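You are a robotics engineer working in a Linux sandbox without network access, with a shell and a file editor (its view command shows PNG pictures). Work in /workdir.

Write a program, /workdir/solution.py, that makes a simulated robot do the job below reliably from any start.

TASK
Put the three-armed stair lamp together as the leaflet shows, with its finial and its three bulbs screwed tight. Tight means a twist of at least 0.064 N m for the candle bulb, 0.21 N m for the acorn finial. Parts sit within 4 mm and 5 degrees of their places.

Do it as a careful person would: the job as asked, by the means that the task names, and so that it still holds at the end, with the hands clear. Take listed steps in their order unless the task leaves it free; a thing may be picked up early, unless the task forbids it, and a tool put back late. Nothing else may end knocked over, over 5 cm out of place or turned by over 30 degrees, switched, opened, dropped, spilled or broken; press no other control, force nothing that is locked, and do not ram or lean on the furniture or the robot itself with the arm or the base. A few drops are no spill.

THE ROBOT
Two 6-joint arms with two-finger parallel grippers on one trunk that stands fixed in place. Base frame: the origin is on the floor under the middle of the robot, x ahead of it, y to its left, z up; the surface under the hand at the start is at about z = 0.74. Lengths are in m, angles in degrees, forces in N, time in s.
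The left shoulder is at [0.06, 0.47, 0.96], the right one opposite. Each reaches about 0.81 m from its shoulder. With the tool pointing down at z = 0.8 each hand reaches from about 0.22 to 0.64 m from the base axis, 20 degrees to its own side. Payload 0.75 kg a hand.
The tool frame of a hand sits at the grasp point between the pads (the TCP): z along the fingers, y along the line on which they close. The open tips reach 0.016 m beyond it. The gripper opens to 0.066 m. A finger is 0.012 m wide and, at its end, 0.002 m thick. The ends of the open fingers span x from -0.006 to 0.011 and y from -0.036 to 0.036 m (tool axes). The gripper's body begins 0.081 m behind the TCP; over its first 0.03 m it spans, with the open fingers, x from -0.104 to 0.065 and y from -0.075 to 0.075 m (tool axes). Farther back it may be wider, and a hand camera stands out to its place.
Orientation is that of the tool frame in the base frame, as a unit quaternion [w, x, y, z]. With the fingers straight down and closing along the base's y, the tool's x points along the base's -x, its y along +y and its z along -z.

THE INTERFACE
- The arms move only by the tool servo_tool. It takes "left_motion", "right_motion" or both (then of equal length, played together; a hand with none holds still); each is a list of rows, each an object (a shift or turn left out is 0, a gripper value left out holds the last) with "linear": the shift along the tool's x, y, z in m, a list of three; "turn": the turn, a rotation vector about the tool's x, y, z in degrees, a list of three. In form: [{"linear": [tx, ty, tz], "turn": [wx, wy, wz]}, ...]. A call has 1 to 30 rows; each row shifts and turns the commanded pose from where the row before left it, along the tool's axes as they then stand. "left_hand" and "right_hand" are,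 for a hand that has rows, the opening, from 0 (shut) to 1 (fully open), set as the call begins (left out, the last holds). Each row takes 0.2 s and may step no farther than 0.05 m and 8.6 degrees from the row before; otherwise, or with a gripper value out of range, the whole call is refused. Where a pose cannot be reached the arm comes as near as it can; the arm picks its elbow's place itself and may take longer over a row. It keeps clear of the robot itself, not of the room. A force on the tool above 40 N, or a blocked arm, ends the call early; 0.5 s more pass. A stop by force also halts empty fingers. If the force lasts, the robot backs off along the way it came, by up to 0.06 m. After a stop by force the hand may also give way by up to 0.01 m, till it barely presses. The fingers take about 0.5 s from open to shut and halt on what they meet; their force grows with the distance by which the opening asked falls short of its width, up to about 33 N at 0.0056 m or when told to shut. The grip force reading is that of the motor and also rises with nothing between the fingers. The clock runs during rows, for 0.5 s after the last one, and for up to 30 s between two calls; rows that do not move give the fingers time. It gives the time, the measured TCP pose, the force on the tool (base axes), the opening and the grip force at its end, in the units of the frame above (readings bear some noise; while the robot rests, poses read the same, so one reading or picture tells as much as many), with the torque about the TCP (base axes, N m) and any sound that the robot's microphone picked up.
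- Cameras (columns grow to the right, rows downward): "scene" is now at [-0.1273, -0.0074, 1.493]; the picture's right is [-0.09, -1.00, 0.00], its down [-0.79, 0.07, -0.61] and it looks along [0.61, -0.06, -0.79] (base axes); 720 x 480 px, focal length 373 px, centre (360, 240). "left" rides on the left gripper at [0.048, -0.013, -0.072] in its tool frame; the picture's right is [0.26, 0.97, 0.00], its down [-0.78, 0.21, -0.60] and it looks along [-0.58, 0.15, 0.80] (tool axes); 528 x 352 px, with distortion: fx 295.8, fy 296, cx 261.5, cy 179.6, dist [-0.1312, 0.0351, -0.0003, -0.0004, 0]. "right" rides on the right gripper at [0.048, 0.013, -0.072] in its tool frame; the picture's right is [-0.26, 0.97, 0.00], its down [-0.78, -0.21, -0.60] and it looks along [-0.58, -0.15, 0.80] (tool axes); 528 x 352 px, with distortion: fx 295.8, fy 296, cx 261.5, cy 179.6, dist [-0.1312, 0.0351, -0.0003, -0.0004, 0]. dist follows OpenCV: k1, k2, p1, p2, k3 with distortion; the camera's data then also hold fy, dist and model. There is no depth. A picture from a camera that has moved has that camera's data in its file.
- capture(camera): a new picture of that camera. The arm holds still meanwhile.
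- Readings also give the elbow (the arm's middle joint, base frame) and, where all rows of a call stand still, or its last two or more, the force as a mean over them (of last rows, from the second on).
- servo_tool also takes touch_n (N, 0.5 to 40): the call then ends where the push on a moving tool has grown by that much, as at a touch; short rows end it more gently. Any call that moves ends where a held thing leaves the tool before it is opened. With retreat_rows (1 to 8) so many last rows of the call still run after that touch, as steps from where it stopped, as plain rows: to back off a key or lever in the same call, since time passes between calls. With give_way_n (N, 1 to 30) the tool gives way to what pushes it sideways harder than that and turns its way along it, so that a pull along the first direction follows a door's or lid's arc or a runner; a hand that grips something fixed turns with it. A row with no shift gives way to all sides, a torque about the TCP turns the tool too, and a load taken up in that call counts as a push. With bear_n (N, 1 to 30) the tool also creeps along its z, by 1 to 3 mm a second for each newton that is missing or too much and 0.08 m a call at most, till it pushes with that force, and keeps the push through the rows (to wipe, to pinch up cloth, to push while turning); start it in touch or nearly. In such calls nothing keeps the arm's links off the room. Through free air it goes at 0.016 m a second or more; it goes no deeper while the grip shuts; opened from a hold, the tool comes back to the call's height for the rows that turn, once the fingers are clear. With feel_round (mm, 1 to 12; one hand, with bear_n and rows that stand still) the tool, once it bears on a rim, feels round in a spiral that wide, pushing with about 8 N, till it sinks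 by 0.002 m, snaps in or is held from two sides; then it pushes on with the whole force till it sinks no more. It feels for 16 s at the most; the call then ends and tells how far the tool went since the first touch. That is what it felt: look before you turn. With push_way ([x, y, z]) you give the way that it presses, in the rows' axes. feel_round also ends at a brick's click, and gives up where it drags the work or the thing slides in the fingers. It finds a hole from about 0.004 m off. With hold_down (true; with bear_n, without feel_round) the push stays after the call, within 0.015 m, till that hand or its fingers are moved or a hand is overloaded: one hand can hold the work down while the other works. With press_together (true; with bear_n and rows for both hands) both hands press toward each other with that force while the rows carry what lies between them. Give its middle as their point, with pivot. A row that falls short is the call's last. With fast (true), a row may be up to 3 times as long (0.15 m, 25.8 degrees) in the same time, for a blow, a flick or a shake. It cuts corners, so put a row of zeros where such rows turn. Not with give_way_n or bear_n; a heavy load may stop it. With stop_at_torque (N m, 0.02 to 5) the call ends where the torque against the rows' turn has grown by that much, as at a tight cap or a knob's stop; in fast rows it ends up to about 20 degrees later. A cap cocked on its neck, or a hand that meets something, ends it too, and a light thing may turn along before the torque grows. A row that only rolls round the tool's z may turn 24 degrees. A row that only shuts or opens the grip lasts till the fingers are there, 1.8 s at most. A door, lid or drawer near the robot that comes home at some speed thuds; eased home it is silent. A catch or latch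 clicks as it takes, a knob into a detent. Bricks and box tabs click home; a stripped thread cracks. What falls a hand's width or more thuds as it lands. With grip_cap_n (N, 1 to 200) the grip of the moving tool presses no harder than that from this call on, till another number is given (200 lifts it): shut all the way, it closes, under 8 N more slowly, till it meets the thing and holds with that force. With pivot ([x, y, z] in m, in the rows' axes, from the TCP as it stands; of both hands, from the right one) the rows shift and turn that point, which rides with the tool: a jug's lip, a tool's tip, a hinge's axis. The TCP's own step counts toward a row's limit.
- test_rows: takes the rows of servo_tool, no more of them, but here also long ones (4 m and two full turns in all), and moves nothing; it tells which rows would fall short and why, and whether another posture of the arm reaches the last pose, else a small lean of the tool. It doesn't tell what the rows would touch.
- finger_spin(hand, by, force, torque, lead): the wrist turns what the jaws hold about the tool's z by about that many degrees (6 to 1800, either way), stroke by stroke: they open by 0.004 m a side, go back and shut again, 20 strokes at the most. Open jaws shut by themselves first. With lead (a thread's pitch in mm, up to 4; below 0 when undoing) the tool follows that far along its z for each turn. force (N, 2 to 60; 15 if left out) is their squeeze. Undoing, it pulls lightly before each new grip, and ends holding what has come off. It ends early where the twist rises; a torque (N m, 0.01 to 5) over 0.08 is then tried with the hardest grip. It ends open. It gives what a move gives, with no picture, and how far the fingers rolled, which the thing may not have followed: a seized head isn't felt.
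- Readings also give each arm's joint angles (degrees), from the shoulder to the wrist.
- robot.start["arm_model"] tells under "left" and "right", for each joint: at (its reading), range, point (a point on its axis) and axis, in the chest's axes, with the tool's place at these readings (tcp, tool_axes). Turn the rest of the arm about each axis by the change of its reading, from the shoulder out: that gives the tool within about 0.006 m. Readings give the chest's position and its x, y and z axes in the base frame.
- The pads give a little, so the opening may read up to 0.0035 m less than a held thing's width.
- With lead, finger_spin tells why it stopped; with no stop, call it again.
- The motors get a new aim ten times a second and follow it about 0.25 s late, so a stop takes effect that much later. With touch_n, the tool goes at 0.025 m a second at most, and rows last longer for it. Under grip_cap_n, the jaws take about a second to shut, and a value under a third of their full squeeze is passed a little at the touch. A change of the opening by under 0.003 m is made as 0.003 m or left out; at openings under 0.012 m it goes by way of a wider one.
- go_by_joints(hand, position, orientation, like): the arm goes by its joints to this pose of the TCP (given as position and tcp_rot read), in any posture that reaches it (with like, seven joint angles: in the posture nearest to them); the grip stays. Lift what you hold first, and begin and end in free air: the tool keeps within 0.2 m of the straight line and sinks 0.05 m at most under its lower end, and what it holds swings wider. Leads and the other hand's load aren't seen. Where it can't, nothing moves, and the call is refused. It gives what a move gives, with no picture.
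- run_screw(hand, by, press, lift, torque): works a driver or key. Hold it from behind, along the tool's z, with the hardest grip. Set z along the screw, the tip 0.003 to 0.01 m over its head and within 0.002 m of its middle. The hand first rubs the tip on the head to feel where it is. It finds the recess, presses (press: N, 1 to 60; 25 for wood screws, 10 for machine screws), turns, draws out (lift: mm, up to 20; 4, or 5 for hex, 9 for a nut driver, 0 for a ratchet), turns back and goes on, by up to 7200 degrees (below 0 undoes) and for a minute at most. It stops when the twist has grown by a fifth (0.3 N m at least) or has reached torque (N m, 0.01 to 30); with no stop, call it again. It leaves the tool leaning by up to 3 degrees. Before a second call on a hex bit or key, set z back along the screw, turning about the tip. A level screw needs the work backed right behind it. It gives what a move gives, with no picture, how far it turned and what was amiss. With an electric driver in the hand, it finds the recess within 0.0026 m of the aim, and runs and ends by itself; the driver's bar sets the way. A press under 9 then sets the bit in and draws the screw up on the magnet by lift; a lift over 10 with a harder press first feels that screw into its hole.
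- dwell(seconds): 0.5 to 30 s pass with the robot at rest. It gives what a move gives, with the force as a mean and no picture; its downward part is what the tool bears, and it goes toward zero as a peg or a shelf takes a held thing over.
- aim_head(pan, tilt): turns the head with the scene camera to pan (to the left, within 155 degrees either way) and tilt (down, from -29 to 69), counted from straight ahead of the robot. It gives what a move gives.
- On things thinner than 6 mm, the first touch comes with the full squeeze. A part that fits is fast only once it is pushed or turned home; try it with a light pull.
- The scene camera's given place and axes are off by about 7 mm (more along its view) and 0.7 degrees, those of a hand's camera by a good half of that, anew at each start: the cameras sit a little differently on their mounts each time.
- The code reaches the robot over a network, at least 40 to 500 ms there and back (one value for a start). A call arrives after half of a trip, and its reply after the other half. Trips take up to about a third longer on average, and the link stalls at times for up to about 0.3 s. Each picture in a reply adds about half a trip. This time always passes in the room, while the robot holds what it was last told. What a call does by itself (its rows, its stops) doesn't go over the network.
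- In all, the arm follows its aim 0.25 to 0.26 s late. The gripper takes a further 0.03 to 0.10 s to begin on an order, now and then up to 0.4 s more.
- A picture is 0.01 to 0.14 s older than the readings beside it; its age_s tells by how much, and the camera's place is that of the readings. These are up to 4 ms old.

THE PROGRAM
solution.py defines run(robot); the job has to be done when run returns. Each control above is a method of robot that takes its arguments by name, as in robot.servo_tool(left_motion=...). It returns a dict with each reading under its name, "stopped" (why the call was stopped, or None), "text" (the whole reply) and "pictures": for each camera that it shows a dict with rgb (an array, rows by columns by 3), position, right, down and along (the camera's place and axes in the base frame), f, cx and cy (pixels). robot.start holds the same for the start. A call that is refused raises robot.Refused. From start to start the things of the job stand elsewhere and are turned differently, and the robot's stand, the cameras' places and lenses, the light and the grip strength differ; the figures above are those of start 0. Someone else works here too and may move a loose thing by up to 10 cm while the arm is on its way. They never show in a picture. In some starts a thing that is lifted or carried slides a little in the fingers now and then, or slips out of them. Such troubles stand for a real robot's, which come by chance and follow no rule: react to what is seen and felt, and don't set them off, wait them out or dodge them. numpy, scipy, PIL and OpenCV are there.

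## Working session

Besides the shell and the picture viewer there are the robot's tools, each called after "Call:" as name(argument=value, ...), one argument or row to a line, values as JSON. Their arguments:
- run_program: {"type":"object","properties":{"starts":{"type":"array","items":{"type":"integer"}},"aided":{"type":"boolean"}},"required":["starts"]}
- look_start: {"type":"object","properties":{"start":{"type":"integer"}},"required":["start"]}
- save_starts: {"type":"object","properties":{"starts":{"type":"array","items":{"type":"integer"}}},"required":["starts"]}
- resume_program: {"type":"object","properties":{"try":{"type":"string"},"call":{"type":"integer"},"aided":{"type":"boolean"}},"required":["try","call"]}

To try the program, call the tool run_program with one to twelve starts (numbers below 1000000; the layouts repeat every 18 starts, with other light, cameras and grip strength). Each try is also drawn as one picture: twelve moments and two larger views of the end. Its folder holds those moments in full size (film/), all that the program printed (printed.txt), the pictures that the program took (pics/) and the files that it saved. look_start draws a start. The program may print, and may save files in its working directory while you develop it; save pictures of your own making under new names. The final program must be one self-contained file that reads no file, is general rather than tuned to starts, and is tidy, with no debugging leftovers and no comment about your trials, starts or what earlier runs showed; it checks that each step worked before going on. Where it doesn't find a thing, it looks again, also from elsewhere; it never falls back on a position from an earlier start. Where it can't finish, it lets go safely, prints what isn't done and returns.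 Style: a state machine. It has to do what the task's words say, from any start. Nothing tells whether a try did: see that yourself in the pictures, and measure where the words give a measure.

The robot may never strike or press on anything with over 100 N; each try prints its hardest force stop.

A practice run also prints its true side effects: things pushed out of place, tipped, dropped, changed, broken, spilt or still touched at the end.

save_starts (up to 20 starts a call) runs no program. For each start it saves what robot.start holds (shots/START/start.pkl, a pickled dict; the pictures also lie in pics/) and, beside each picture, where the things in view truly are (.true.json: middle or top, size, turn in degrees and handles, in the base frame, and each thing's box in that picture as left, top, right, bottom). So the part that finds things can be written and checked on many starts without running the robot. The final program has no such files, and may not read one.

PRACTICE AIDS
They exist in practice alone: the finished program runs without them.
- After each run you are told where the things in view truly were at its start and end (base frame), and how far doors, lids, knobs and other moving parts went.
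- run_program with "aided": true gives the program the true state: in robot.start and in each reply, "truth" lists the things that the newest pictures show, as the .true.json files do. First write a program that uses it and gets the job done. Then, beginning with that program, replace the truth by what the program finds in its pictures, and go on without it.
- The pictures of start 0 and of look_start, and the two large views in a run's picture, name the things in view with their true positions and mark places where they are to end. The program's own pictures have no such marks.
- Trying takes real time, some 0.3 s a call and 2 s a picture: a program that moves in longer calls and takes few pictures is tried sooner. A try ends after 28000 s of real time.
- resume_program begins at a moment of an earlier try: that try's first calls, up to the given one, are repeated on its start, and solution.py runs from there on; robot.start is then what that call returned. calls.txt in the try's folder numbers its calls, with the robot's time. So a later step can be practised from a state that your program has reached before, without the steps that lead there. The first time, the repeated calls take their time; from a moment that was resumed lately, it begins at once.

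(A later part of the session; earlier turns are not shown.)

```bash
cd /workdir && cat src/l_job.py
```

```text
# ---------------------------------------------------------------- the job

class Assembly:
    """The job as a state machine: each state is a method that gives the next state, or None at the end."""

    STEPS = ('arm', 'cover', 'column', 'finial', 'bulb', 'shade')
    HEAD_AIMS = ((0, 50), (15, 55), (-15, 55))
    MOST_SETBACKS, MOST_STATES = 40, 700

    def __init__(self, robot):
        self.world = World(robot)
        self.foot = self.world.all('foot')[0]
        self.parts = [thing for thing in self.world.things if thing.kind.is_part]
        self.thing = self.move = self.grasp = self.setting = self.targets = None
        self.site, self.sweep_points = None, []
        self.setbacks = self.surveys = self.slides = 0
        self.reviewed = False

    def run(self, state):
        for _ in range(self.MOST_STATES):
            try:
                say('STATE', state.__name__)
                state = state()
            except Trouble as trouble:
                say('TROUBLE', trouble)
                print(f'Setback: {trouble}.')
                self.setbacks += 1
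                state = self.recover if self.setbacks < self.MOST_SETBACKS + 8 else None
            if state is None:
                break
        self.finish()

    # -- what is done

    @staticmethod
    def is_set(thing):
        """Whether a part stands in the lamp well enough to be fastened, or to be left as it is."""
        if not thing.in_lamp:
            return False
        seat, kind = thing.seat, thing.kind
        error, slant = seat.error(thing), lean(inv(seat.T) @ thing.T)
        if kind.torque:
            return not thing.spins_idly and (thing.turns > 0.5 or (error[2] < kind.thread + 3 * MM and slant < 20 * DEG))
        if kind.name == 'arm':
            return error[2] < seat.depth - 2.5 * MM and norm(error[:2]) < 4.5 * MM and slant < 8 * DEG
        return error[2] < 3.5 * MM and norm(error[:2]) < 4 * MM and slant < 5 * DEG

    def goals(self, thing):
        """The free places in the lamp for a part; those far from it come first, while the way there is open."""
        places = [place for place in free_places(self.world, thing) if place.in_lamp]
        apart = [norm(place.T[:2, 3] - thing.T[:2, 3]) for place in places]
        for place, distance in zip(places, apart):
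            place.cost = 15 * (max(apart) - distance) * (thing.kind.name != 'arm')
        return places

    def stopovers(self, thing, rests=None):
        return stopovers(self.world, thing, rests)

    # -- states that look

    def get_ready(self):
        for hand in self.world.hands:
            hand.jump(PARKED)
        self.survey()
        return self.calibrate

    def calibrate(self):
        """Lets each hand's camera see its own fingers and the table, which shows how the arm's readings err."""
        world = self.world
        for hand in world.hands:
            hand.set_opening(FULL_OPENING)
            for x, y, yaw, pitch in ((0.3, 0.3, -0.5, 0), (0.36, 0.16, -0.9, 0.2)):
                world.travel(hand, hand.postures(shift(x, y * hand.side, 1.0) @ tool_facing(yaw * hand.side, pitch))[0])
                world.find_fingers(hand, world.picture(hand))
                world.look(hand)
            world.park(hand)
        return self.choose_job

    def survey(self):
        """Looks from the head, with the arms out of the way, for all that is missing."""
        world = self.world
        for hand in world.hands:
            world.park(hand)
        pan, tilt = self.HEAD_AIMS[self.surveys % len(self.HEAD_AIMS)]
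        world.call('aim_head', pan=pan, tilt=tilt)
        view = world.look()
        if world.table_sides is None:
            world.find_table(view)
        self.surveys += 1
        search = Search(world, view)
        for thing in world.things:
            if not thing.known:
                search.find(thing, 0.45)
        lost = [thing for thing in self.parts if not thing.known]
        if not lost:
            return self.choose_job
        points = [np.array([x, y, TABLE_Z]) for x in (0.3, 0.46, 0.62) for y in np.arange(-0.5, 0.51, 0.2)]
        self.sweep_points = sorted(points, key=lambda point: norm(point - lost[0].middle))
        self.sweep_points[:0] = [(*thing.middle[:2], TABLE_Z) for thing in lost if thing.middle[2] > 0.5]
        return self.sweep

    def sweep(self):
        """Looks over the table with the hands' cameras, a stretch at a time, for the parts that are still missing."""
        lost = [thing for thing in self.parts if not thing.known]
        if not lost:
            return self.choose_job
        if not self.sweep_points:
            self.world.mirages = []
            self.setbacks += 8
            raise Trouble(f'the {lost[0].kind.name} is nowhere to be seen')
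        point = np.array(self.sweep_points.pop(0))
        hand = self.world.go_and_see(point)
        if hand:
            search = Search(self.world, self.world.look(hand))
            for thing in lost:
                search.find(thing, 0.55, point, 0.2)
        return self.sweep

    def inspect(self):
        """Makes sure from close by that a thing is there, and how it lies."""
        world, thing = self.world, self.thing
        where = thing.middle
        for attempt in range(2):
            hand = world.go_and_see(where, [thing], vary=attempt + thing.troubles)
            if hand is None:
                break
            thing.known = thing.seat is not None or not thing.kind.is_part
            view = world.look(hand, [thing])
            if thing.in_lamp and not view.outcome.get(thing) and self.foot.misses >= 2:
                self.thing = self.foot
                return self.inspect
            thing.known = bool(view.outcome.get(thing)) or Search(world, view, [thing]).has_sunk(thing)
            if thing.known or any(Search(world, view).find(thing, 0.55, where, radius) for radius in (0.08, 0.2)):
                thing.checked = norm(thing.middle - where) < 0.05
                find_seat(world, thing)
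                return self.choose_job
        thing.known, thing.checked, thing.seat = False, False, None
        world.mirages.append((thing.kind.name, where))
        return self.survey

    # -- states that decide

    def choose_job(self):
        world = self.world
        if self.setbacks >= self.MOST_SETBACKS:
            return None
        if not all(thing.known for thing in self.parts):
            return self.survey
        doubtful = [thing for thing in world.known() if thing.doubtful]
        if doubtful:
            self.thing = min(doubtful, key=lambda thing: min(norm(thing.middle - h.T[:3, 3]) for h in world.hands))
            return self.inspect
        world.reserved, world.to_come = [], []
        if not any(thing.in_lamp for thing in self.parts):
            site = self.site = Site(world, 4 * 2 ** self.slides, self.site)
            say('site', site.place.T[:2, 3] / MM, 'cost', site.cost, site.reached, [t.kind.name for t in site.in_the_way])
            world.reserved, world.to_come = site.room, site.lamp
            if site.in_the_way:
                return self.pick(site.in_the_way, self.stopovers)
            if not site.reached:
                return self.pick([self.foot], lambda foot: [site.place])
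            world.to_come = []
        for name in self.STEPS:
            undone = [thing for thing in world.all(name) if not (thing.done and thing.in_lamp)]
            for self.thing in filter(self.is_set, undone):
                return self.fasten
            if undone:
                return self.pick(undone, self.goals)
        return None if self.reviewed else self.review

    def plan(self, things, goals_of):
        """Chooses the easiest of these things and the first move toward its goals; tells whether there is one."""
        plans = [(*first_move(self.world, thing, goals_of(thing)), thing) for thing in things]
        cost, self.move, self.thing = min(plans, key=lambda plan: plan[0] + 3 * plan[2].troubles)
        return np.isfinite(cost)

    def pick(self, things, goals_of):
        return self.take if self.plan(things, goals_of) else self.make_room

    def make_room(self):
        """Has a part moved that keeps the hands from a thing; failing that, the thing is to be raked."""
        thing, in_the_way = self.thing, blockers(self.world, self.thing)
        self.world.reserved = self.world.reserved + [(self.world.free_room, shift(*thing.middle[:2], TABLE_Z))]
        if in_the_way and self.plan(in_the_way, self.stopovers):
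            return self.take
        self.thing = thing
        return self.rake

    def review(self):
        """Has the outer parts of the finished lamp looked at once more."""
        self.reviewed = True
        for thing in self.world.all('shade') + self.world.all('finial'):
            thing.checked, thing.done = False, thing.kind.torque > 0
        return self.choose_job

    # -- states that act

    def take(self):
        self.grasp = Grasp(self.world, self.thing, self.move.source, self.move.grasp)
        self.grasp.approach()
        self.grasp.close()
        self.targets = [self.move.target.place]
        if self.thing is self.foot:
            return self.slide_foot
        self.grasp.lift()
        return self.set_down

    def rake(self):
        world, thing = self.world, self.thing
        thing.checked = False
        if thing is self.foot or thing.seat:
            raise Trouble(f'there is no way to move the {thing.kind.name}')
        thing.troubles += 1
        Rake(world, thing).push()
        return self.choose_job

    def slide_foot(self):
        self.slides += 1
        self.grasp.drag(self.targets[0])
        self.grasp.release()
        return self.choose_job

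    def set_down(self):
        self.setting = Setting(self.grasp, self.targets)
        self.setting.arrive()
        self.setting.enter()
        self.setting.lower()
        return self.let_go

    def let_go(self):
        self.grasp.release(self.setting.place.parent)
        self.thing.troubles += 0.5 * (not self.setting.place.in_lamp)
        if self.setting.place.in_lamp and not self.is_set(self.thing):
            raise Trouble(f'the {self.thing.kind.name} does not sit in its place')
        self.world.look()
        return self.choose_job

    def fasten(self):
        """Pushes an arm home or screws a part tight; the other parts only rest in their seats."""
        kind = self.thing.kind
        if kind.torque or kind.name == 'arm':
            self.grasp = (Screwing if kind.torque else Pushing)(self.world, self.thing)
            self.grasp.approach()
            self.grasp.fasten()
        if kind.name in ('cover', 'column'):
            self.thing.take_seat(shift(z=self.thing.seat.error(self.thing)[2]))
        if kind.name == 'finial':
            for thing in self.parts:
                if thing.kind.name in ('arm', 'cover', 'column'):
                    thing.take_seat()
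        self.thing.done = True
        return self.choose_job

    # -- states that mend

    def recover(self):
        """Gets the hands into free air; a thing that is still held is put down where it can be taken anew."""
        self.world.call('dwell', seconds=0.5)
        if self.thing:
            self.thing.troubles += 1
        grasp = self.grasp
        if grasp and grasp.hand.load:
            if grasp.holds() and grasp.thing is not self.foot:
                return self.put_aside
            grasp.give_up()
        if grasp and not grasp.over:
            grasp.withdraw()
        return self.choose_job

    def put_aside(self):
        """Tries the intended place once more, then a stopover, then any way of laying the thing on the table."""
        grasp, thing = self.grasp, self.grasp.thing
        grasp.rescues += 1
        if grasp.rescues > 5:
            grasp.abandon()
            return self.choose_job
        grasp.rise()
        if grasp.rescues > 3:
            self.targets = self.stopovers(thing, [resting(thing.shape, -thing.local[2, :3])] + thing.kind.rests)
        elif grasp.rescues > 1:
            self.targets = self.stopovers(thing) + [grasp.source]
        return self.set_down

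    def finish(self):
        """Leaves nothing in the hands, takes them away, and tells what is not done."""
        for hand in self.world.hands:
            for step in (self.grasp.abandon if hand.load else None, lambda: self.world.park(hand)):
                try:
                    step and step()
                except Trouble as trouble:
                    print(f'Setback: {trouble}.')
        undone = [thing.kind.name for thing in self.parts if thing is not self.foot and not thing.done]
        print('Not done: ' + ', '.join(undone) + '.' if undone else 'The lamp is together.')


def run(robot):
    job = Assembly(robot)
    job.run(job.get_ready)
```

```bash
cd /workdir && cat src/k_carry.py
```

```text
# ---------------------------------------------------------------- handling one thing

class Grasp:
    """One hand's hold on one thing, from the approach to the release."""

    def __init__(self, world, thing, source, row):
        self.world, self.thing, self.kind, self.hand = world, thing, thing.kind, source.hand
        self.source, self.q = source.place, source.q[row]
        self.relation = inv(thing.T) @ source.tools[row]
        self.row, self.width, self.point = row, thing.kind.width[row], thing.kind.points[row]
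        self.opening, self.held, self.rescues, self.over, self.view = thing.kind.opening[row], 0.0, 0, True, None
        say('take', self.kind.name, world.things.index(thing), self.hand.name, 'pitch', self.kind.pitch[row] / DEG, 'yaw', self.kind.yaw[row] / DEG, 'cost', source.cost[row], self.q / DEG)

    def tool(self, back=0.0):
        return self.thing.T @ backed(self.relation, back)

    def drawn_back(self, tool, distance):
        return tool @ inv(self.relation) @ backed(self.relation, distance)

    def see(self, *more):
        self.view = self.world.look(self.hand, [*more, self.thing])
        return self.view.outcome.get(self.thing)

    def approach(self):
        world, hand, thing = self.world, self.hand, self.thing
        world.park(world.other(hand))
        hand.set_opening(self.opening)
        world.travel(hand, hand.posture_near(self.tool(STANDOFF), self.q))
        for back, pace in ((26 * MM, 20 * MM), (0, 6 * MM)):
            seen = self.see()
            if back and thing.may_lie_otherwise and Search(world, self.view, [thing]).revise(thing):
                raise Trouble(f'the {self.kind.name} lies otherwise than it seemed')
            if seen is False or (seen is None and back and not self.view.outcome.get(thing.parent)):
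                thing.checked = False
                raise Trouble(f'the {self.kind.name} is not where it was')
            self.over = False
            hand.glide(self.tool(back), pace)
        hand.settle(self.tool(), within=1 * MM, tries=3)
        say('settled', untwist(inv(self.tool()) @ hand.T) / ([DEG] * 3 + [MM] * 3))

    def shut(self):
        self.hand.set_opening(0, self.kind.squeeze)
        self.held = self.hand.opening
        say('grip', self.hand.opening / MM, self.width / MM)
        if not -5.5 * MM < self.hand.opening - self.width < 2 * MM:
            self.thing.checked = False
            raise Trouble(f'the fingers did not close on the {self.kind.name} as they should')

    def close(self):
        """Takes hold of the thing, which the fingers bring into their middle, and a block square to their pads."""
        hand, thing = self.hand, self.thing
        thing.pass_to(hand)
        try:
            self.shut()
        except Trouble:
            thing.pass_to(self.source.parent)
            raise
        hand.load = thing
        thing.grip, thing.seat, thing.done, thing.turns = self.point, None, False, 0
        point, across = apply(thing.T, self.point), hand.T[:3, 1]
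        frame = pose(hand.T[:3, :3], point)
        thing.loosen((2, 0.7, 2), (0.3, 2, 0.3), frame)
        flats = thing.T[:3, 1] * np.sign(thing.T[:3, 1] @ across)
        square = turned(thing.T, swing(flats, across), point) if thing.held_firmly else thing.T
        centred = moved(square, -apply(inv(hand.T), point)[1] * across)
        thing.pull(centred, 0.03 if thing.held_firmly else 1e3, (1e3, 0.2, 1e3), frame, hand)

    def watch(self, pivot, *more):
        """Measures the thing in the hand, where it may have turned by about this many degrees."""
        thing = self.thing
        if thing.held_firmly:
            thing.loosen(0, 0.1 * pivot * UP, thing.T)
        else:
            frame = pose(self.hand.T[:3, :3], apply(thing.T, self.point))
            thing.loosen(pivot * np.array([0.3, 1, 0.3]), 0.1 * pivot, frame)
        if not (self.see(*more) or (thing.held_firmly and self.holds()) or self.see(*more) or self.regain()):
            raise Trouble(f'the {self.kind.name} does not show in the fingers as it should')

    def regain(self):
        """Seeks the thing where it may have turned and slid down in the fingers; tells whether it is found."""
        world, hand, thing = self.world, self.hand, self.thing
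        grip, across = apply(thing.T, self.point), hand.T[:3, 1]
        doubt = (4, 7, 4), (5, 0.5, 5), pose(hand.T[:3, :3], grip)
        fits = [best_fit(self.view, thing.shape, moved(turned(thing.T, pivot * DEG * across, grip), -slid * MM * UP),
                         thing.covariance(*doubt), [], self.kind.is_round, world.rng)
                for pivot in range(-45, 46, 15) for slid in (0, 12, 24)]
        fit = max((fit for fit in fits if fit and fit.edges > 40), key=lambda fit: fit.support, default=None)
        say('regain', fit and (fit.support, untwist(inv(thing.T) @ fit.T) / ([DEG] * 3 + [MM] * 3)))
        if fit is None or fit.support < world.SEEN or not self.holds():
            return False
        thing.put(inv(hand.T) @ fit.guess, hand)
        thing.loosen(*doubt)
        world.learn(self.view, thing, fit)
        self.point = thing.grip = self.point + (apply(inv(thing.T), grip) - self.point) * UP
        return True

    def lift(self):
        self.hand.glide(moved(self.hand.T, self.source.clear_height * UP), 8 * MM, free=False)
        self.hand.learn_sag()
        self.watch(1)
        say('in hand', untwist(self.relation @ self.thing.local) / ([DEG] * 3 + [MM] * 3), 'sag', self.hand.sag / DEG)

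    def drag(self, place):
        """Slides the thing over the table to a place; the growing lag of the arm supplies the force."""
        hand, thing = self.hand, self.thing
        sag, height = hand.sag, hand.T[2, 3]
        for _ in range(16):
            way = (place.T[:3, 3] - thing.T[:3, 3]) * (1, 1, 0)
            say('drag', way / MM, heading(thing.T[:3, 0]) / DEG, force(hand))
            if norm(way) < 6 * MM:
                break
            goal = moved(hand.T, unit(way) * min(norm(way), 35 * MM) + (height + 1 * MM - hand.T[2, 3]) * UP)
            hand.glide(goal, 5 * MM, free=False)
            hand.learn_sag()
            thing.loosen(2, 1, shift(*hand.T[:3, 3]))
            self.see()
        hand.sag = sag

    def holds(self):
        return self.hand.opening > self.held - 4 * MM

    def rise(self):
        """Takes the held thing straight up until it is clear of all else, as far as the arm can."""
        hand, thing, room = self.hand, self.thing, -1
        for _ in range(6):
            before, room = room, self.world.load_clearance(thing, thing.T[None], self.world.obstacles(but=[thing]))[0]
            higher = moved(hand.T, 20 * MM * UP)
            if room > 15 * MM or 4 * MM < room < before + 2 * MM or not within_limits(hand.posture_near(higher, hand.q)):
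                break
            hand.glide(higher, 5 * MM, free=False)
        hand.learn_sag()

    def give_up(self, parent=None):
        """From now on the thing does not go with the hand."""
        thing = self.thing
        thing.pass_to(parent)
        self.hand.load = thing.grip = None
        thing.checked = False
        thing.loosen(1.5, 1.5, thing.level_frame)
        if thing.kind.name == 'foot':
            level = shift(*thing.T[:2, 3], TABLE_Z) @ rz(heading(thing.T[:3, 0]))
            thing.pull(level, (0.1, 0.1, 1e3), (1e3, 1e3, 0.1), shift(*thing.T[:3, 3]))

    def withdraw(self):
        """Opens the fingers and backs away along them."""
        self.hand.set_opening(self.opening)
        self.over = True
        self.hand.glide(self.drawn_back(self.hand.T, STANDOFF), 10 * MM)

    def release(self, parent=None):
        thing = self.thing
        self.hand.relax()
        self.hand.set_opening(self.width + 3 * MM)
        self.give_up(parent)
        self.withdraw()
        thing.checked = bool(self.see())
        find_seat(self.world, thing)
        say('released', thing.checked, thing.seat and (inv(thing.seat.T) @ thing.T)[:3, 3] / MM, lean(thing.T) / DEG, truth_near(thing))

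    def abandon(self):
        """Lowers the thing until it meets what is below it, and lets go."""
        hand, thing = self.hand, self.thing
        for _ in range(30):
            room = self.world.load_clearance(thing, thing.T[None], self.world.obstacles(but=[thing]))[0]
            if room < 1.5 * MM or not self.holds():
                break
            hand.glide(moved(hand.frames(hand.rest)[-1], -room * UP), 5 * MM, free=False)
        self.release()


class Fastening(Grasp):
    """Work on a part that stands this high in its seat, with the grasp that has the lowest price."""

    def __init__(self, world, thing, height, price):
        self.seat, self.height = thing.seat, height
        place = Place(self.seat.local @ shift(z=height), self.seat.parent)
        options = [Access(world, hand, thing, place, world.obstacles(but=[thing])) for hand in world.hands]
        access = min(options, key=lambda option: price(option).min())
        row = np.argmin(price(access))
        if np.isinf(price(access)[row]):
            raise Trouble(f'no hand reaches the {thing.kind.name} in its seat')
        super().__init__(world, thing, access, row)
        self.facing = access.tools[row]


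class Pushing(Fastening):
    """The shut fingertips on the block of a lamp arm that stands part way in its pocket."""

    BLOCK_TOP = np.array([-88.5, 0, -29.9]) * MM
    DROOP = shift(1.4 * MM, 0, -1.6 * MM) @ ry(2 * DEG)

    def __init__(self, world, thing):
        pitch = thing.kind.pitch
        near_rod = np.maximum(np.where(pitch > 0, 20, 30) - np.abs(pitch) / DEG, 0) / 5
        super().__init__(world, thing, HALF_IN + 3 * MM,
                         lambda access: np.where(on_block(thing.kind.grasps), access.cost + near_rod ** 2, np.inf))
        self.opening, self.height = 0.0, max(self.seat.error(thing)[2], HALF_IN) + 6 * MM
        self.tip = np.array([7 if pitch[self.row] > 0 else -0.5, 0, 16]) * MM

    def top(self, height):
        return apply(self.seat.T, self.BLOCK_TOP + height * UP)

    def tool(self, back=0.0):
        return pose(self.facing[:3, :3], self.top(self.height + back)) @ shift(*-self.tip)

    def fasten(self):
        for goal in (self.height - 12 * MM, -4 * MM, -10 * MM):
            self.hand.slide_to(self.tip, self.top(goal), 2.5 * MM, False)
        rest = (apply(self.hand.T, self.tip) - self.top(0))[2]
        say('pushed', (apply(self.hand.T, self.tip) - self.top(0)) / MM, force(self.hand), truth_near(self.thing))
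        self.hand.slide_to(self.tip, self.top(25 * MM), 8 * MM, False)
        self.thing.checked = False
        if abs(rest) > (4.5 + 0.5 * self.thing.troubles) * MM:
            self.thing.loosen(2, (2, 2, 6), self.thing.level_frame)
            raise Trouble('the arm does not go home in its pocket')
        self.thing.take_seat(self.DROOP)
        self.withdraw()


class Screwing(Fastening):
    """A hold from straight above on a part that stands on its thread."""

    DEPTH, SWING, STIFF = 6 * MM, 143 * DEG, 0.1

    def __init__(self, world, thing):
        def price(access):
            wound = np.nan_to_num(access.hand.side * access.q[:, 5] - self.SWING) / (60 * DEG)
            return np.where(thing.kind.pitch == 0, strain(access.q, True) + wound ** 2, np.inf)

        super().__init__(world, thing, self.thread_left(thing), price)

    @staticmethod
    def thread_left(thing):
        return max(thing.kind.thread - thing.turns * thing.kind.lead * MM, 0)

    def tool(self, back=0.0):
        grip = apply(self.seat.T, (self.thread_left(self.thing) + self.point[2]) * UP)
        upright = rz(heading(self.facing[:3, 1]) - np.pi / 2) @ TOOL_DOWN
        return self.drawn_back(moved(upright, grip + self.DEPTH * UP), back)

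    def drawn_back(self, tool, distance):
        """An arm that is stretched out can only rise if it leans the hand toward its shoulder."""
        higher, outward = moved(tool, distance * UP), unit((tool[:3, 3] - shoulder(self.hand.side)) * (1 - UP))
        slant = np.clip(55 * DEG - self.q[2], 0, 24 * DEG) / 2 * distance / STANDOFF
        return turned(higher, slant * np.cross(outward, UP), higher[:3, 3])

    def turn(self, angle, sink, torque, pace):
        """Turns the held part; tells whether that was ended by a twist of this size."""
        hand, thing, start = self.hand, self.thing, self.hand.unrolled
        try:
            hand.roll(angle, sink, pace, stop_at_torque=torque)
        except Trouble as stop:
            say('stop', stop, (start - hand.unrolled) / DEG, hand.twist)
            if not self.holds():
                raise
            return True
        finally:
            thing.turns = max(thing.turns + (start - hand.unrolled) / (2 * np.pi), 0)
        return False

    def stroke(self, way):
        """Sets the open hand anew and turns the part in (1) or out (-1).

        Tells whether it met a stop, and whether it then withstood more than the twist that is asked for.
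        """
        hand, thing, kind = self.hand, self.thing, self.kind
        hand.roll(hand.unrolled - way * self.SWING)
        self.facing = hand.T
        self.see(self.seat.parent)
        hand.settle(self.tool(), within=1 * MM, tries=3)
        say('start', (inv(self.tool()) @ hand.T)[:3, 3] / MM, self.seat.error(thing) / MM, hand.q / DEG)
        self.shut()
        turns = way * self.SWING / np.pi
        stopped = tight = self.turn(turns * 2 * np.pi, (turns * kind.lead + 0.7) * MM, self.STIFF, 8.2 * DEG)
        if stopped and way > 0:
            hand.relax()
            tight = self.turn(30 * DEG, 0.3 * MM, max(1.15 * kind.torque, self.STIFF), 3 * DEG)
        say('stroke', thing.turns, stopped, tight, hand.twist, force(hand), truth_near(thing))
        hand.set_opening(self.opening)
        thing.take_seat(shift(z=self.thread_left(thing)))
        return stopped, tight

    def is_down(self):
        """Whether the part has had its turns, or else is seen to be at the end of its thread."""
        if self.thread_left(self.thing) < 0.2 * self.kind.thread:
            return True
        self.thing.loosen(0, 4 * UP, self.thing.T)
        return self.see(self.seat.parent) and self.seat.error(self.thing)[2] < 1.5 * MM

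    def fasten(self):
        """Turns until the part is down and tight, or keeps slipping there in the hardest grip.

        Where it binds on the way, it is turned back a stroke.
        """
        stops = 0
        for _ in range(20):
            if self.thing.spins_idly:
                break
            stopped, tight = self.stroke(1)
            stops = stops + 1 if stopped else 0
            if tight or stops >= 4:
                if self.is_down():
                    self.thing.turns = self.kind.thread / (self.kind.lead * MM)
                    self.thing.take_seat()
                    return self.withdraw()
                stops = 0
                self.stroke(-1)
        raise Trouble(f'the {self.kind.name} does not take its thread')


class Rake:
    """Brings a thing that no grasp suits to where one does: it is pinched askew, or pushed, over the table."""

    STROKE, NARROW, TIP = 70 * MM, 16 * MM, np.array([3, 0, 16]) * MM

    def __init__(self, world, thing):
        self.world, self.thing, self.obstacles = world, thing, world.obstacles(but=[thing])
        options = []
        for way in rz(np.arange(12) * np.pi / 6)[:, :3, 0]:
            track = np.array([moved(thing.T, part * self.STROKE * way + 3 * MM * UP) for part in (0.3, 0.6, 1, 1.4)])
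            if world.load_clearance(thing, track, self.obstacles).min() > 0 and world.on_table(track[-1, :2, 3]) > 0.06:
                then = easiest(world, thing, Place(moved(thing.T, self.STROKE * way)), self.obstacles + world.to_come)
                options += [(cost + min(then.cost[then.best], 20) + world.rng.uniform(0, min(thing.troubles, 4)), *rest)
                            for hand in world.hands for lead in (0, 12 * MM, 30 * MM)
                            for cost, *rest in [self.stroke(hand, way, lead)]]
        cost, self.hand, self.q, self.path, self.opening = min(options, key=lambda o: o[0], default=[np.inf] * 5)
        if not np.isfinite(cost):
            raise Trouble(f'there is no way to move the {thing.kind.name}')

    def stroke(self, hand, way, lead):
        """The best stroke that begins so far behind the thing, or astride it.

        Gives its cost, the hand, its first posture, its path and the opening.
        """
        thing, opening = self.thing, self.NARROW if lead else FULL_OPENING
        behind = ((apply(thing.T, thing.shape.skin) - thing.middle) @ way).min()
        edge = thing.middle + behind * way if lead else apply(thing.T, thing.kind.points[0])
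        edge[2] = TABLE_Z + 8 * MM
        start, end = edge - lead * way, edge + self.STROKE * way
        tips = (start + STANDOFF * UP, start, end, end - min(lead, 15 * MM) * way + STANDOFF * UP)
        facings = tool_facing(*np.mgrid[0:360:11.25, -60:61:7.5].reshape(2, -1) * DEG) @ shift(*-self.TIP)
        paths = np.array([shift(*tip) @ facings for tip in tips])
        q = hand.postures(paths)[:, :, 0]
        cost = np.where(np.abs(q - q[0]).max((0, 2)) < 45 * DEG, strain(q).max(0), np.inf)
        cost += 4 * np.abs(facings[:, :3, 1] @ way) + 4 * (1 + facings[:, 2, 2]) + 4 * (lead > 0)
        for stage in range(3):
            live = np.flatnonzero(np.isfinite(cost))
            obstacles = self.obstacles + [(thing.shape, thing.T)] * (stage < 2)
            room = self.world.clearance(hand, q[stage, live], opening, obstacles, 8 * MM, others=False)
            cost[live] += np.where(room > 2 * MM, (8 * MM - room) / (3 * MM), np.inf)
        best = np.argmin(cost)
        return cost[best], hand, q[0, best], paths[:, best], opening

    def push(self):
        world, hand, thing = self.world, self.hand, self.thing
        _, start, end, away = self.path
        say('rake', thing.kind.name, hand.name, self.opening / MM, (end - start)[:3, 3] / MM, self.q / DEG)
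        world.park(world.other(hand))
        hand.set_opening(self.opening)
        world.travel(hand, self.q)
        world.look(hand, [thing])
        hand.glide(start, 6 * MM)
        hand.settle(start, self.TIP, 1.5 * MM, 2)
        thing.checked = False
        thing.put(moved(thing.T, self.STROKE * unit((end - start)[:3, 3])))
        thing.loosen(10, 10, thing.level_frame)
        if self.opening > self.NARROW:
            hand.set_opening(0)
        hand.glide(end, 4 * MM, free=False)
        hand.set_opening(self.opening)
        hand.glide(away, 6 * MM, free=False)


class Setting:
    """Brings a held thing to the best of some places and sets it in. Heights count from where it is to end."""

    def __init__(self, grasp, places):
        self.grasp, self.world, self.hand, self.thing = grasp, grasp.world, grasp.hand, grasp.thing
        held = inv(self.thing.local)[None]
        if self.thing.kind.is_round:
            held = rz(np.arange(YAWS) * 2 * np.pi / YAWS + np.pi / 2 - heading(held[0, :3, 1])) @ held
        obstacles = self.world.obstacles(but=[self.thing])
        options = [Access(self.world, self.hand, self.thing, place, obstacles, held, grasp.row) for place in places]
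        access = min(options, key=lambda a: a.cost[a.best] + a.place.cost, default=None)
        if access is None or not access.open:
            raise Trouble(f'the {self.thing.kind.name} cannot be set down as it is held')
        self.place, self.q, self.tilt = access.place, access.q[access.best], np.zeros(3)
        self.end = self.thing.kind.thread * self.place.in_lamp
        self.spin = (inv(self.place.T) @ access.tools[access.best] @ self.thing.local)[:3, :3]
        say('put', self.thing.kind.name, 'on', self.place.parent and self.place.parent.kind.name, self.place.T[:3, 3] / MM, 'cost', access.cost[access.best], self.q / DEG)

    @property
    def peg(self):
        return apply(self.thing.local, self.place.peg)

    def spot(self, height, aside=(0, 0)):
        return apply(self.place.T, self.place.peg + (*aside, 0)) + height * UP

    def tool(self, height, aside=(0, 0)):
        R = self.place.T[:3, :3] @ exp(self.tilt) @ self.spin
        return pose(R, self.spot(height, aside)) @ shift(*-self.place.peg) @ inv(self.thing.local)

    @property
    def off(self):
        """How far the peg lies beside its way in."""
        d = apply(self.thing.T, self.place.peg) - self.spot(0)
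        return (self.place.T[:3, :3].T @ (d - d[2] * UP))[:2]

    @property
    def height(self):
        return (apply(self.thing.T, self.place.peg) - self.spot(0))[2]

    def watch(self, pivot):
        self.grasp.watch(pivot, *filter(None, [self.place.parent]))
        self.say('seen')

    def arrive(self):
        self.world.travel(self.hand, self.hand.posture_near(self.tool(self.place.clear_height), self.q))
        self.watch(1)
        parent, outcome = self.place.parent, self.grasp.view.outcome
        lamp_seen = any(seen and (thing.in_lamp or thing.kind.name == 'foot') for thing, seen in outcome.items())
        if parent and parent.misses and not (self.place.in_lamp and lamp_seen):
            parent.checked = False
            raise Trouble(f'the {parent.kind.name} is not where it was')

    def hover(self, height, aside=(0, 0), within=0.8 * MM):
        """Comes down in short steps, each of which also mends the sideways error."""
        hand = self.hand
        q = hand.posture_near(self.tool(height - 6 * MM, aside), hand.q)
        obstacles = self.world.obstacles(but=[self.thing])
        if not within_limits(q, True) or self.world.clearance(hand, q[None], hand.opening, obstacles)[0] < -1 * MM:
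            raise Trouble(f'no room to set the {self.thing.kind.name} in as it is held')
        if self.place.depth > height + 10 * MM:
            hand.settle(self.tool(self.place.depth + 8 * MM), self.peg, 2 * MM, 3)
            hand.slide_to(self.peg, self.spot(height + 10 * MM), 8 * MM)
        hand.settle(self.tool(height + 10 * MM, aside), self.peg, 3 * MM, 3)
        self.watch(0.5)
        hand.settle(self.tool(height + 8 * MM, aside), self.peg, 4 * MM, 2)
        for _ in range(7):
            if self.height < height + 1 * MM and norm(self.off - aside) < within:
                break
            hand.slide_to(self.peg, self.spot(max(height, self.height - 3 * MM), aside), free=False)
            if hand.effort > 1.8:
                break
            hand.learn_sag()
        self.say('hover')

    def press(self, height, aside=(0, 0)):
        self.hand.slide_to(self.peg, self.spot(height, aside), 2.5 * MM, False)
        self.say('pressed')

    def rub(self, radius, push, sink=1.5 * MM, rock=0.0):
        """Takes the peg to and fro through its way in, in ever new directions, while it pushes and rocks."""
        height, poses, forces = self.height, [], []
        for k in range(1, 30):
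            way, phase = np.array([np.cos(k * np.pi / 28), np.sin(k * np.pi / 28)]), min(k, 28) * np.pi / 4
            self.tilt = rock * np.sin(phase / 2) * np.array([0.4, 1, 0])
            poses.append(self.tool(height - sink * min(k / 20, 1), radius * np.sin(phase) * way))
            forces.append((*0.35 * push * np.cos(phase - np.pi / 8) * (k < 29) * way, -push))
        self.bear(poses, forces)

    def bear(self, poses, forces):
        """Goes through poses while the peg pushes with forces that are given along the place's axes."""
        self.hand.follow(poses, False, [self.hand.give(self.peg, self.place.T[:3, :3] @ force) for force in forces])
        self.say('borne')

    def draw_into_corner(self):
        """Pushes the dipped corner toward both walls, then toward each in turn, so that it does not stick on one."""
        parts = np.linspace(0.25, 1, 4)
        self.bear([self.tool(self.height, (1 - part) * self.off) for part in parts],
                  [(-2 * part, 2 * part, -3.5) for part in parts])
        shares = np.tile([1, 1, 0.5, 0, 0, 0.5], 2)
        self.bear([self.tool(self.height, self.off)] * len(shares),
                  [(-5.5 * share, 5.5 * (1 - share), -3.5) for share in shares])

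    def straighten(self, dither):
        """Rights a block whose corner is in the pocket, pressing it into that corner and turning it to and fro."""
        first, height, aside, poses, forces = self.tilt, self.height, self.off, [], []
        for k in range(1, 19):
            self.tilt = max(1 - k / 12, 0) * first + dither * np.sin(k * np.pi / 3) * (k > 6) * UP
            poses.append(self.tool(height - np.interp(k, (0, 6, 18), (0, 1, 5)) * MM, aside))
            sideways = np.interp(k, (0, 12, 18), (3.5, 2.5, 0))
            forces.append((-sideways, sideways, -np.interp(k, (0, 18), (3.5, 6))))
        self.bear(poses, forces)

    def enter_corner_first(self, attempt):
        """A square block finds its pocket tilted: one corner dips in and is drawn into the pocket's corner."""
        depth, inside = self.place.depth, np.array([3, -3]) * MM
        self.tilt = CORNER_FIRST * (1, 0.8)[attempt % 2]
        self.hover(depth + 3 * MM, inside, 1.5 * MM)
        self.press(depth - 3.5 * MM, inside)
        self.draw_into_corner()
        self.straighten(min(attempt, 1.5) * DEG)
        return self.height < depth - 4 * MM

    def enter_straight(self, attempt):
        """A round part is pressed on where it seems to belong, later a little beside that, and rubbed till it sinks."""
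        gate = self.place.gate
        inside = gate - min(3 * MM, (gate - self.end) / 2)
        aside = self.world.rng.normal(0, min(attempt, 2) * 0.5 * MM, 2)
        self.hover(gate + 2 * MM, aside)
        self.press(gate - 4 * MM, aside)
        self.watch(2)
        if self.height > inside:
            self.rub((2.5 + 0.5 * attempt) * MM, 2.0)
            self.watch(2)
        return self.height < inside

    def enter(self):
        if self.place.depth == 0:
            self.hover(5 * MM, within=3 * MM)
            return
        for attempt in range(4):
            if (self.enter_corner_first if self.place.snug else self.enter_straight)(attempt):
                return
            self.hand.relax()
            self.hand.glide(moved(self.hand.T, 15 * MM * UP), 5 * MM, free=False)
            self.hand.learn_sag()
            self.place.parent.loosen(0.5 * UP, 1 - UP, self.place.parent.level_frame)
            self.watch(2)
        raise Trouble(f'the {self.thing.kind.name} does not find its way in')

    def lower(self):
        """Presses on lightly until the thing is down or goes no farther; a block only until it is half in."""
        if self.place.snug:
            self.press(HALF_IN - 3 * MM)
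            self.rub(1 * MM, 2.0, max(self.height - HALF_IN + 2 * MM, 0), 1.5 * DEG)
            return self.watch(3)
        stuck = 0
        for _ in range(20):
            before = self.height
            step = 7 if before < 16 * MM or before > self.place.gate - 18 * MM else 14
            goal = max(before - step * MM, self.end - 3 * MM)
            self.press(goal)
            if self.height < self.end + 1 * MM:
                break
            if self.height > max(goal + 3 * MM, self.end + 2.5 * MM) and self.place.depth:
                self.rub((1.5 + 0.5 * stuck) * MM, 2.0 + 0.5 * stuck, rock=min(stuck, 1.5) * DEG)
                self.watch(1)
            stuck = stuck + 1 if self.height > before - 1 * MM else 0
            if stuck >= (1 if self.height < 2.5 * MM or self.thing.kind.torque else 4):
                break
        self.watch(1)
```

```bash
cd /workdir && cat src/j_plan.py
```

```text
# ---------------------------------------------------------------- choosing grasps and places

STANDOFF = 50 * MM
BLOCK_CORNER = np.array([-96, 7.8, -50.7]) * MM
CORNER_FIRST = np.array([-9, -9, 0]) * DEG
HALF_IN = 12 * MM


class Place:
    """Where a thing is, or is to be: a pose on a parent, which it enters from above by depth.

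    The fit is close over the last stretch, named gate; peg is the point of the thing that must find the way in.
    """

    def __init__(self, local, parent=None, depth=0.0, gate=None, peg=(0, 0, 0), cost=0.0):
        self.local, self.parent, self.depth, self.peg, self.cost = local, parent, depth, np.array(peg, float), cost
        self.gate = depth if gate is None else gate
        self.mouth = self.peg + self.gate * UP
        self.clear_height = max(depth, 15 * MM) + 25 * MM

    @property
    def T(self):
        return self.local if self.parent is None else self.parent.T @ self.local

    @property
    def in_lamp(self):
        return self.parent is not None and self.parent.kind.is_part

    @property
    def snug(self):
        """Whether it is a pocket of the hub, which a block has to enter corner first."""
        return self.peg.any() and self.depth > HALF_IN

    @property
    def tipped(self):
        """The pose, in the place's frame, in which a block begins to enter."""
        return moved(turned(np.eye(4), CORNER_FIRST, self.peg), (self.depth - 2 * MM) * UP)

    def error(self, thing):
        """How far the peg of a thing is from where it should be."""
        return apply(inv(self.T) @ thing.T, self.peg) - self.peg


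def holder_places(holder):
    if holder.kind.name == 'bulb holder':
        return [Place(T @ shift(z=6.5 * MM), holder, 13.5 * MM) for T in BULB_HOLES]
    return [Place(T @ shift(0, 90.5 * MM, 75 * MM) @ rz(np.pi / 2) @ ry(2.8 * DEG), holder, 6 * MM, peg=BLOCK_CORNER)
            for T in ARM_POCKETS]


def lamp_places(name, parent):
    """The places in the lamp for a kind of part, on the foot or on an arm."""
    if name == 'arm':
        return [Place(T @ shift(ARM_SPAN * MM, 0, SOCKET_TOP * MM), parent, 20.8 * MM, peg=BLOCK_CORNER) for T in SLOTS]
    if name == 'bulb':
        return [Place(shift(z=-14 * MM), parent, 14 * MM)]
    if name == 'shade':
        return [Place(shift(z=-29 * MM), parent, 89 * MM, 7.7 * MM)]
    height = HUB_TOP + {'cover': 0, 'column': 28, 'finial': 88}[name]
    return [Place(shift(z=height * MM), parent, (ROD_TOP - height) * MM)]


def free_places(world, thing):
    """The places for a thing, in the lamp and in its holder, that no other has taken."""
    name = thing.kind.name
    places = [place for holder in world.all(name + ' holder') if holder.known for place in holder_places(holder)]
    if name in ('bulb', 'shade'):
        places += [place for arm in world.all('arm') if arm.in_lamp for place in lamp_places(name, arm)]
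    elif name in ('arm', 'cover', 'column', 'finial'):
        places += [place for foot in world.all('foot') if foot.known for place in lamp_places(name, foot)]
    others = [other for other in world.all(name) if other.known and other is not thing]
    return [place for place in places if all(gap(place.T, other.T)[0] > 25 * MM for other in others)]


def find_seat(world, thing):
    """Notes the place, if any, in which a thing is seen to stand, and lets it ride with that."""
    thing.seat = None
    for place in free_places(world, thing):
        off, peg = inv(place.T) @ thing.T, place.error(thing)
        if norm(peg[:2]) < 12 * MM and -8 * MM < peg[2] < place.depth + 8 * MM and lean(off) < 25 * DEG:
            if thing.kind.is_round or abs(heading(off[:3, 0])) < 20 * DEG:
                thing.seat = place
    thing.pass_to(thing.seat.parent if thing.seat else None)


def strain(q, at_need=False):
    """How awkward postures are for fine work: stretched out, with a straight wrist, or twisted."""
    stretched, straight = np.maximum(55 * DEG - q[..., 2], 0), np.maximum(28 * DEG - np.abs(q[..., 4]), 0)
    cost = (stretched / (14 * DEG)) ** 2 + (straight / (8 * DEG)) ** 2 + 4 * (q[..., 4] < 0)
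    cost += (q[..., 3] / (90 * DEG)) ** 2 + 0.3 * (q[..., 5] / np.pi) ** 2
    return np.where(within_limits(q, at_need) & (np.abs(q[..., 4]) > (10 if at_need else 12) * DEG), cost, np.inf)


def upright_frame(thing, T):
    """The pose of a round thing spun so that its y axis is level; that of another thing as it is."""
    if not thing.kind.is_round or abs(T[2, 2]) > 0.9:
        return T
    return T @ rz(np.arctan2(-T[2, 1], -T[2, 0]))


def on_block(grasps):
    """Whether these poses of the tool, in the frame of a lamp arm, hold it by its block."""
    return grasps[..., 0, 3] < -60 * MM


def backed(grasps, distance):
    """Grasps drawn back from the thing: along the fingers, or from a block toward its top."""
    drawn = grasps.copy()
    drawn[..., :3, 3] += distance * np.where(on_block(grasps)[..., None], UP, -grasps[..., :3, 2])
    return drawn


def blindness(hand, tools, point):
    """For each pose of the tool, a cost that grows as a point nears the border of the hand's pictures."""
    seen = apply(inv(tools @ hand.camera.local), point[None])[:, 0]
    outward = (np.abs(seen[:, :2]) / np.maximum(seen[:, 2:], 1 * MM) / (0.95, 0.62)).max(1)
    return 6 * np.clip((outward - 0.55) / 0.4, 0, 1.5) ** 2


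class Access:
    """The cost, for one hand, of each grasp of a thing at a place, with the posture that it takes.

    The grasps are the tool's poses in the thing's frame: those of its kind, or others with the row of the kind's
    grasp from which they stem.
    """

    def __init__(self, world, hand, thing, place, obstacles, grasps=None, row=None):
        kind, held = thing.kind, grasps is not None
        grasps = grasps if held else kind.grasps
        rows = np.full(len(grasps), row) if held else np.arange(len(grasps))
        self.hand, self.place, self.frame = hand, place, upright_frame(thing, place.T)
        self.tools, width, wide = self.frame @ grasps, kind.width[rows], kind.opening[rows]
        last, extra = self.frame, np.where(kind.leeway[rows] < 8 * MM, 1.5, 0)
        if place.gate:
            extra += blindness(hand, shift(z=place.gate + 8 * MM) @ self.tools, apply(place.T, place.mouth))
        if place.peg.any():
            extra += np.where(on_block(grasps), 0, np.inf)
        stages = [(shift(z=place.clear_height) @ self.tools, width)]
        if place.snug:
            stages.append((self.frame @ place.tipped @ grasps, width))
            last = moved(last, (HALF_IN + 3 * MM) * UP)
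        stages[:0] = [(last @ grasps, wide), (last @ backed(grasps, STANDOFF), wide)]
        q = hand.postures(np.stack([poses for poses, _ in stages]))
        cost = np.where(np.abs(q - q[0]).max((0, 3)) < 45 * DEG, strain(q, held).max(0), np.inf)
        branch, each = np.argmin(cost, 1), np.arange(len(grasps))
        q, self.cost = q[:, each, branch], cost[each, branch]
        self.q = q[0]
        slant = np.arccos(np.clip(-self.tools[:, 2, 2], -1, 1))
        self.cost += np.where(slant < 80 * DEG, (slant / (55 * DEG)) ** 2 + extra, np.inf)
        for stage, (_, openings) in enumerate(stages):
            for opening in np.unique(openings):
                live = np.flatnonzero(np.isfinite(self.cost) & (openings == opening))
                if not len(live):
                    continue
                room = world.clearance(hand, q[stage, live], opening, obstacles, 12 * MM, others=False)
                self.cost[live] += np.where(room > (-0.5 if held else 1) * MM, ((12 * MM - room) / (8 * MM)) ** 2, np.inf)
                if stage == 0 and not held:
                    balls = gripper_balls(opening)
                    room = world.gaps(apply(grasps[live], balls[:, :3]), balls[:, 3], [(thing.shape, np.eye(4))], 5 * MM)
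                    self.cost[live[room < 2 * MM]] = np.inf
        self.cost += world.rng.uniform(0, min(thing.troubles, 3), len(grasps))
        self.best = int(np.argmin(self.cost))
        self.open = np.isfinite(self.cost[self.best])


class Move:
    """One hand's way to take a thing from one place to another."""

    def __init__(self, kind, source, target):
        self.hand, self.source, self.target = source.hand, source, target
        putting = np.repeat(target.cost.reshape(-1, YAWS).min(1), YAWS) if kind.is_round else target.cost[kind.squared]
        self.grasp = int(np.argmin(source.cost + putting))
        self.cost = source.cost[self.grasp] + putting[self.grasp]


def easiest(world, thing, place, obstacles):
    """The access of the hand that takes a thing at a place more easily."""
    return min((Access(world, hand, thing, place, obstacles) for hand in world.hands), key=lambda a: a.cost[a.best])


def free_spots(world, radius, obstacles, wishes):
    """For each wished place, a nearby one on the table with room for a thing of this radius and a hand."""
    grid = np.mgrid[0.24:0.68:0.015, -0.62:0.62:0.015].reshape(2, -1).T
    grid = grid[world.on_table(grid) > radius + 20 * MM]
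    column = np.stack([np.c_[grid, np.full(len(grid), TABLE_Z + z)] for z in (0.01, 0.04, 0.08, 0.14)], 1)
    room = world.gaps(column, radius + np.array([0, 0, 0.01, 0.03]), obstacles, 45 * MM)
    spots = []
    for wish in wishes:
        cost = np.linalg.norm(grid - wish, axis=1) - 3 * room + np.where(room < 12 * MM, np.inf, 0)
        if len(cost) and np.isfinite(cost.min()):
            spot = grid[np.argmin(cost)]
            spots += [spot] if all(norm(spot - other) > 0.04 for other in spots) else []
    return spots


def stopovers(world, thing, rests=None):
    """Places where a thing can be put down and taken anew, in one of its stable rests unless others are given."""
    kind, places, obstacles = thing.kind, [], world.obstacles(but=[thing]) + world.reserved
    wishes = [(0.3, 0), (0.45, 0)] + [(x, side * y) for side in (1, -1)
                                      for x, y in ((0.3, 0.2), (0.48, 0.16), (0.32, 0.38), (0.5, 0.4))]
    for spot in free_spots(world, thing.shape.radius, obstacles, wishes):
        for rest in rests or kind.stable_rests():
            lying = lean(rest) > 1 * DEG
            places += [Place(shift(*spot, TABLE_Z) @ rz(yaw) @ rest, cost=2.0 * lying + 6 * norm(spot - (0.38, 0)))
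                       for yaw in ([0] if kind.is_round and not lying else np.arange(8) * np.pi / 4)]
    for place in free_places(world, thing) if kind.name == 'bulb' else ():
        rest = [(shape, T) for shape, T in obstacles if shape is not place.parent.shape]
        if not place.in_lamp and world.load_clearance(thing, place.T[None], rest)[0] > 3 * MM:
            place.cost = 1.0
            places.append(place)
    return places


def first_move(world, thing, goals):
    """The cost of the cheapest chain of moves that brings a thing to one of the goals, and its first move.

    A thing is not put down where what is still to come would bar the way to it.
    """
    regrasp = 7.0
    obstacles = world.obstacles(but=[thing])

    def accesses(place, to_come=world.to_come * (thing.kind.name != 'foot')):
        return [Access(world, hand, thing, place, obstacles + to_come) for hand in world.hands]

    def cheapest(sources, ends):
        """From the accesses of one place to any of (accesses, cost of the rest)."""
        options = [(Move(thing.kind, source, target), rest) for targets, rest in ends
                   for source, target in zip(sources, targets) if source.open and target.open]
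        return min(((move.cost + rest, move) for move, rest in options), key=lambda o: o[0], default=(np.inf, None))

    here = accesses(thing.place, [])
    if not any(access.open for access in here):
        return np.inf, None
    ends = [(accesses(goal), goal.cost) for goal in goals]
    if thing.kind.name == 'arm' and world.to_come:
        by_block = on_block(thing.kind.grasps)
        ends = [(end, cost + min(2 * regrasp, *(access.cost[by_block].min() for access in end))) for end, cost in ends]
    cost, move = cheapest(here, ends)
    if cost > regrasp + 1 + min(goal.cost for goal in goals):
        stops = [accesses(place) for place in stopovers(world, thing)]
        reach = ends
        for _ in range(2):
            reach = [(stop, regrasp + stop[0].place.cost + cheapest(stop, reach)[0]) for stop in stops]
            reach = ends + sorted((end for end in reach if np.isfinite(end[1])), key=lambda end: end[1])[:40]
            cost, move = cheapest(here, reach)
            if cost < 2 * regrasp + 2:
                break
    return cost, move


def blockers(world, thing):
    """The loose parts that keep the hands from a thing."""
    loose = [other for other in world.known(but=[thing]) if other.is_loose]
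    access = easiest(world, thing, thing.place, world.obstacles(but=[thing, *loose]))
    return [other for other in loose if access.open
            and np.isinf(Access(world, access.hand, thing, thing.place, [(other.shape, other.T)]).cost[access.best])]


# ---------------------------------------------------------------- choosing where the lamp stands

FOOT_RADIUS, LAMP_RADIUS = 70 * MM, 136 * MM


class Site:
    """The best spot for the foot: one from which the blocks and all screwed parts are in easy reach.

    The more reluctance, the more it takes to have the foot moved; a former choice is kept unless it is much worse.
    """

    def __init__(self, world, reluctance, former=None):
        foot = world.all('foot')[0]
        here, upright = foot.T[:2, 3], rz(heading(foot.T[:3, 0]))
        grid = np.mgrid[0.32:0.56:0.01, -0.24:0.245:0.01].reshape(2, -1).T
        grid = grid[(world.on_table(grid) > FOOT_RADIUS + 10 * MM) & (np.linalg.norm(grid - here, axis=1) > 15 * MM)]
        spots = np.vstack([here, grid])
        way = np.linalg.norm(spots - here, axis=1)
        cost = 8 * way + reluctance * (way > 0)

        def postures_at(hand, tools):
            return hand.postures(np.array([shift(*spot, TABLE_Z) for spot in spots])[:, None] @ tools)

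        sockets = [apply(upright @ T, (ARM_SPAN * MM, 0, 0.18)) for T in SLOTS]
        above = np.array([moved(TOOL_DOWN, point) for point in sockets + [0.235 * UP]])
        elbows = np.nan_to_num([postures_at(hand, above)[..., 0, 2] for hand in world.hands]).max(0)
        cost += np.where(elbows > 30 * DEG, (np.maximum(55 * DEG - elbows, 0) / (14 * DEG)) ** 2, 99).sum(1)
        arms = np.mean([arm.middle for arm in world.all('arm')], 0)
        hand = min(world.hands, key=lambda hand: norm(arms - shoulder(hand.side)))
        grasps = world.kinds['arm'].grasps[on_block(world.kinds['arm'].grasps)][[3, 5]]
        for place in lamp_places('arm', None):
            stages = [postures_at(hand, upright @ place.local @ T @ grasps) for T in (shift(z=0.065), place.tipped)]
            cost += np.minimum(strain(np.array(stages)).max(0).min(2), 20).mean(1)
        for hand in world.hands:
            farthest = np.max([np.linalg.norm(spots + s[:2] - shoulder(hand.side)[:2], axis=1) for s in sockets], 0)
            cost += 25 * np.clip(farthest - 0.64, 0, 0.12)
        track = here + np.linspace(0, 1, 12)[:, None, None] * (spots - here)
        blocking = {}
        for thing in world.known(but=[foot]):
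            outline = apply(thing.T, thing.shape.skin[:150])[:, :2]
            apart = np.linalg.norm(track[..., None, :] - outline, axis=3).min(2)
            passing = (apart[1:].min(0) < np.minimum(FOOT_RADIUS + 12 * MM, apart[0] - 1 * MM)) & (way > 0)
            if thing.kind.is_part:
                blocking[thing] = passing | (apart[-1] < LAMP_RADIUS + (35 if thing.kind.name == 'shade' else 15) * MM)
                cost += 2.5 * blocking[thing]
            else:
                room = apart[-1] - (LAMP_RADIUS if thing.kind.name == 'leaflet' else FOOT_RADIUS + 10 * MM)
                cost += 99 * (passing | (room < 0)) + 30 * np.maximum(0.09 - room, 0)
        if former:
            cost -= 3 * (np.linalg.norm(spots - former.place.T[:2, 3], axis=1) < 5 * MM)
        best = np.argmin(cost)
        self.cost, self.reached = cost[best], best == 0
        self.place = Place(shift(*spots[best], TABLE_Z) @ upright)
        self.room = [(world.free_room, self.place.T)] + [(foot.shape, shift(*spot, TABLE_Z)) for spot in track[:, best]]
        self.lamp = [(foot.shape, self.place.T)]
        for name in ('arm', 'cover', 'column', 'finial'):
            self.lamp += [(world.kinds[name].shape, self.place.T @ place.local) for place in lamp_places(name, None)]
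        self.lamp += [(world.kinds['bulb'].shape, T @ lamp_places('bulb', None)[0].local) for _, T in self.lamp[1:4]]
        lasting = world.obstacles(but=[foot, *blocking]) + self.lamp
        self.in_the_way = [thing for thing, blocks in blocking.items()
                           if blocks[best] or not easiest(world, thing, thing.place, lasting).open]
```

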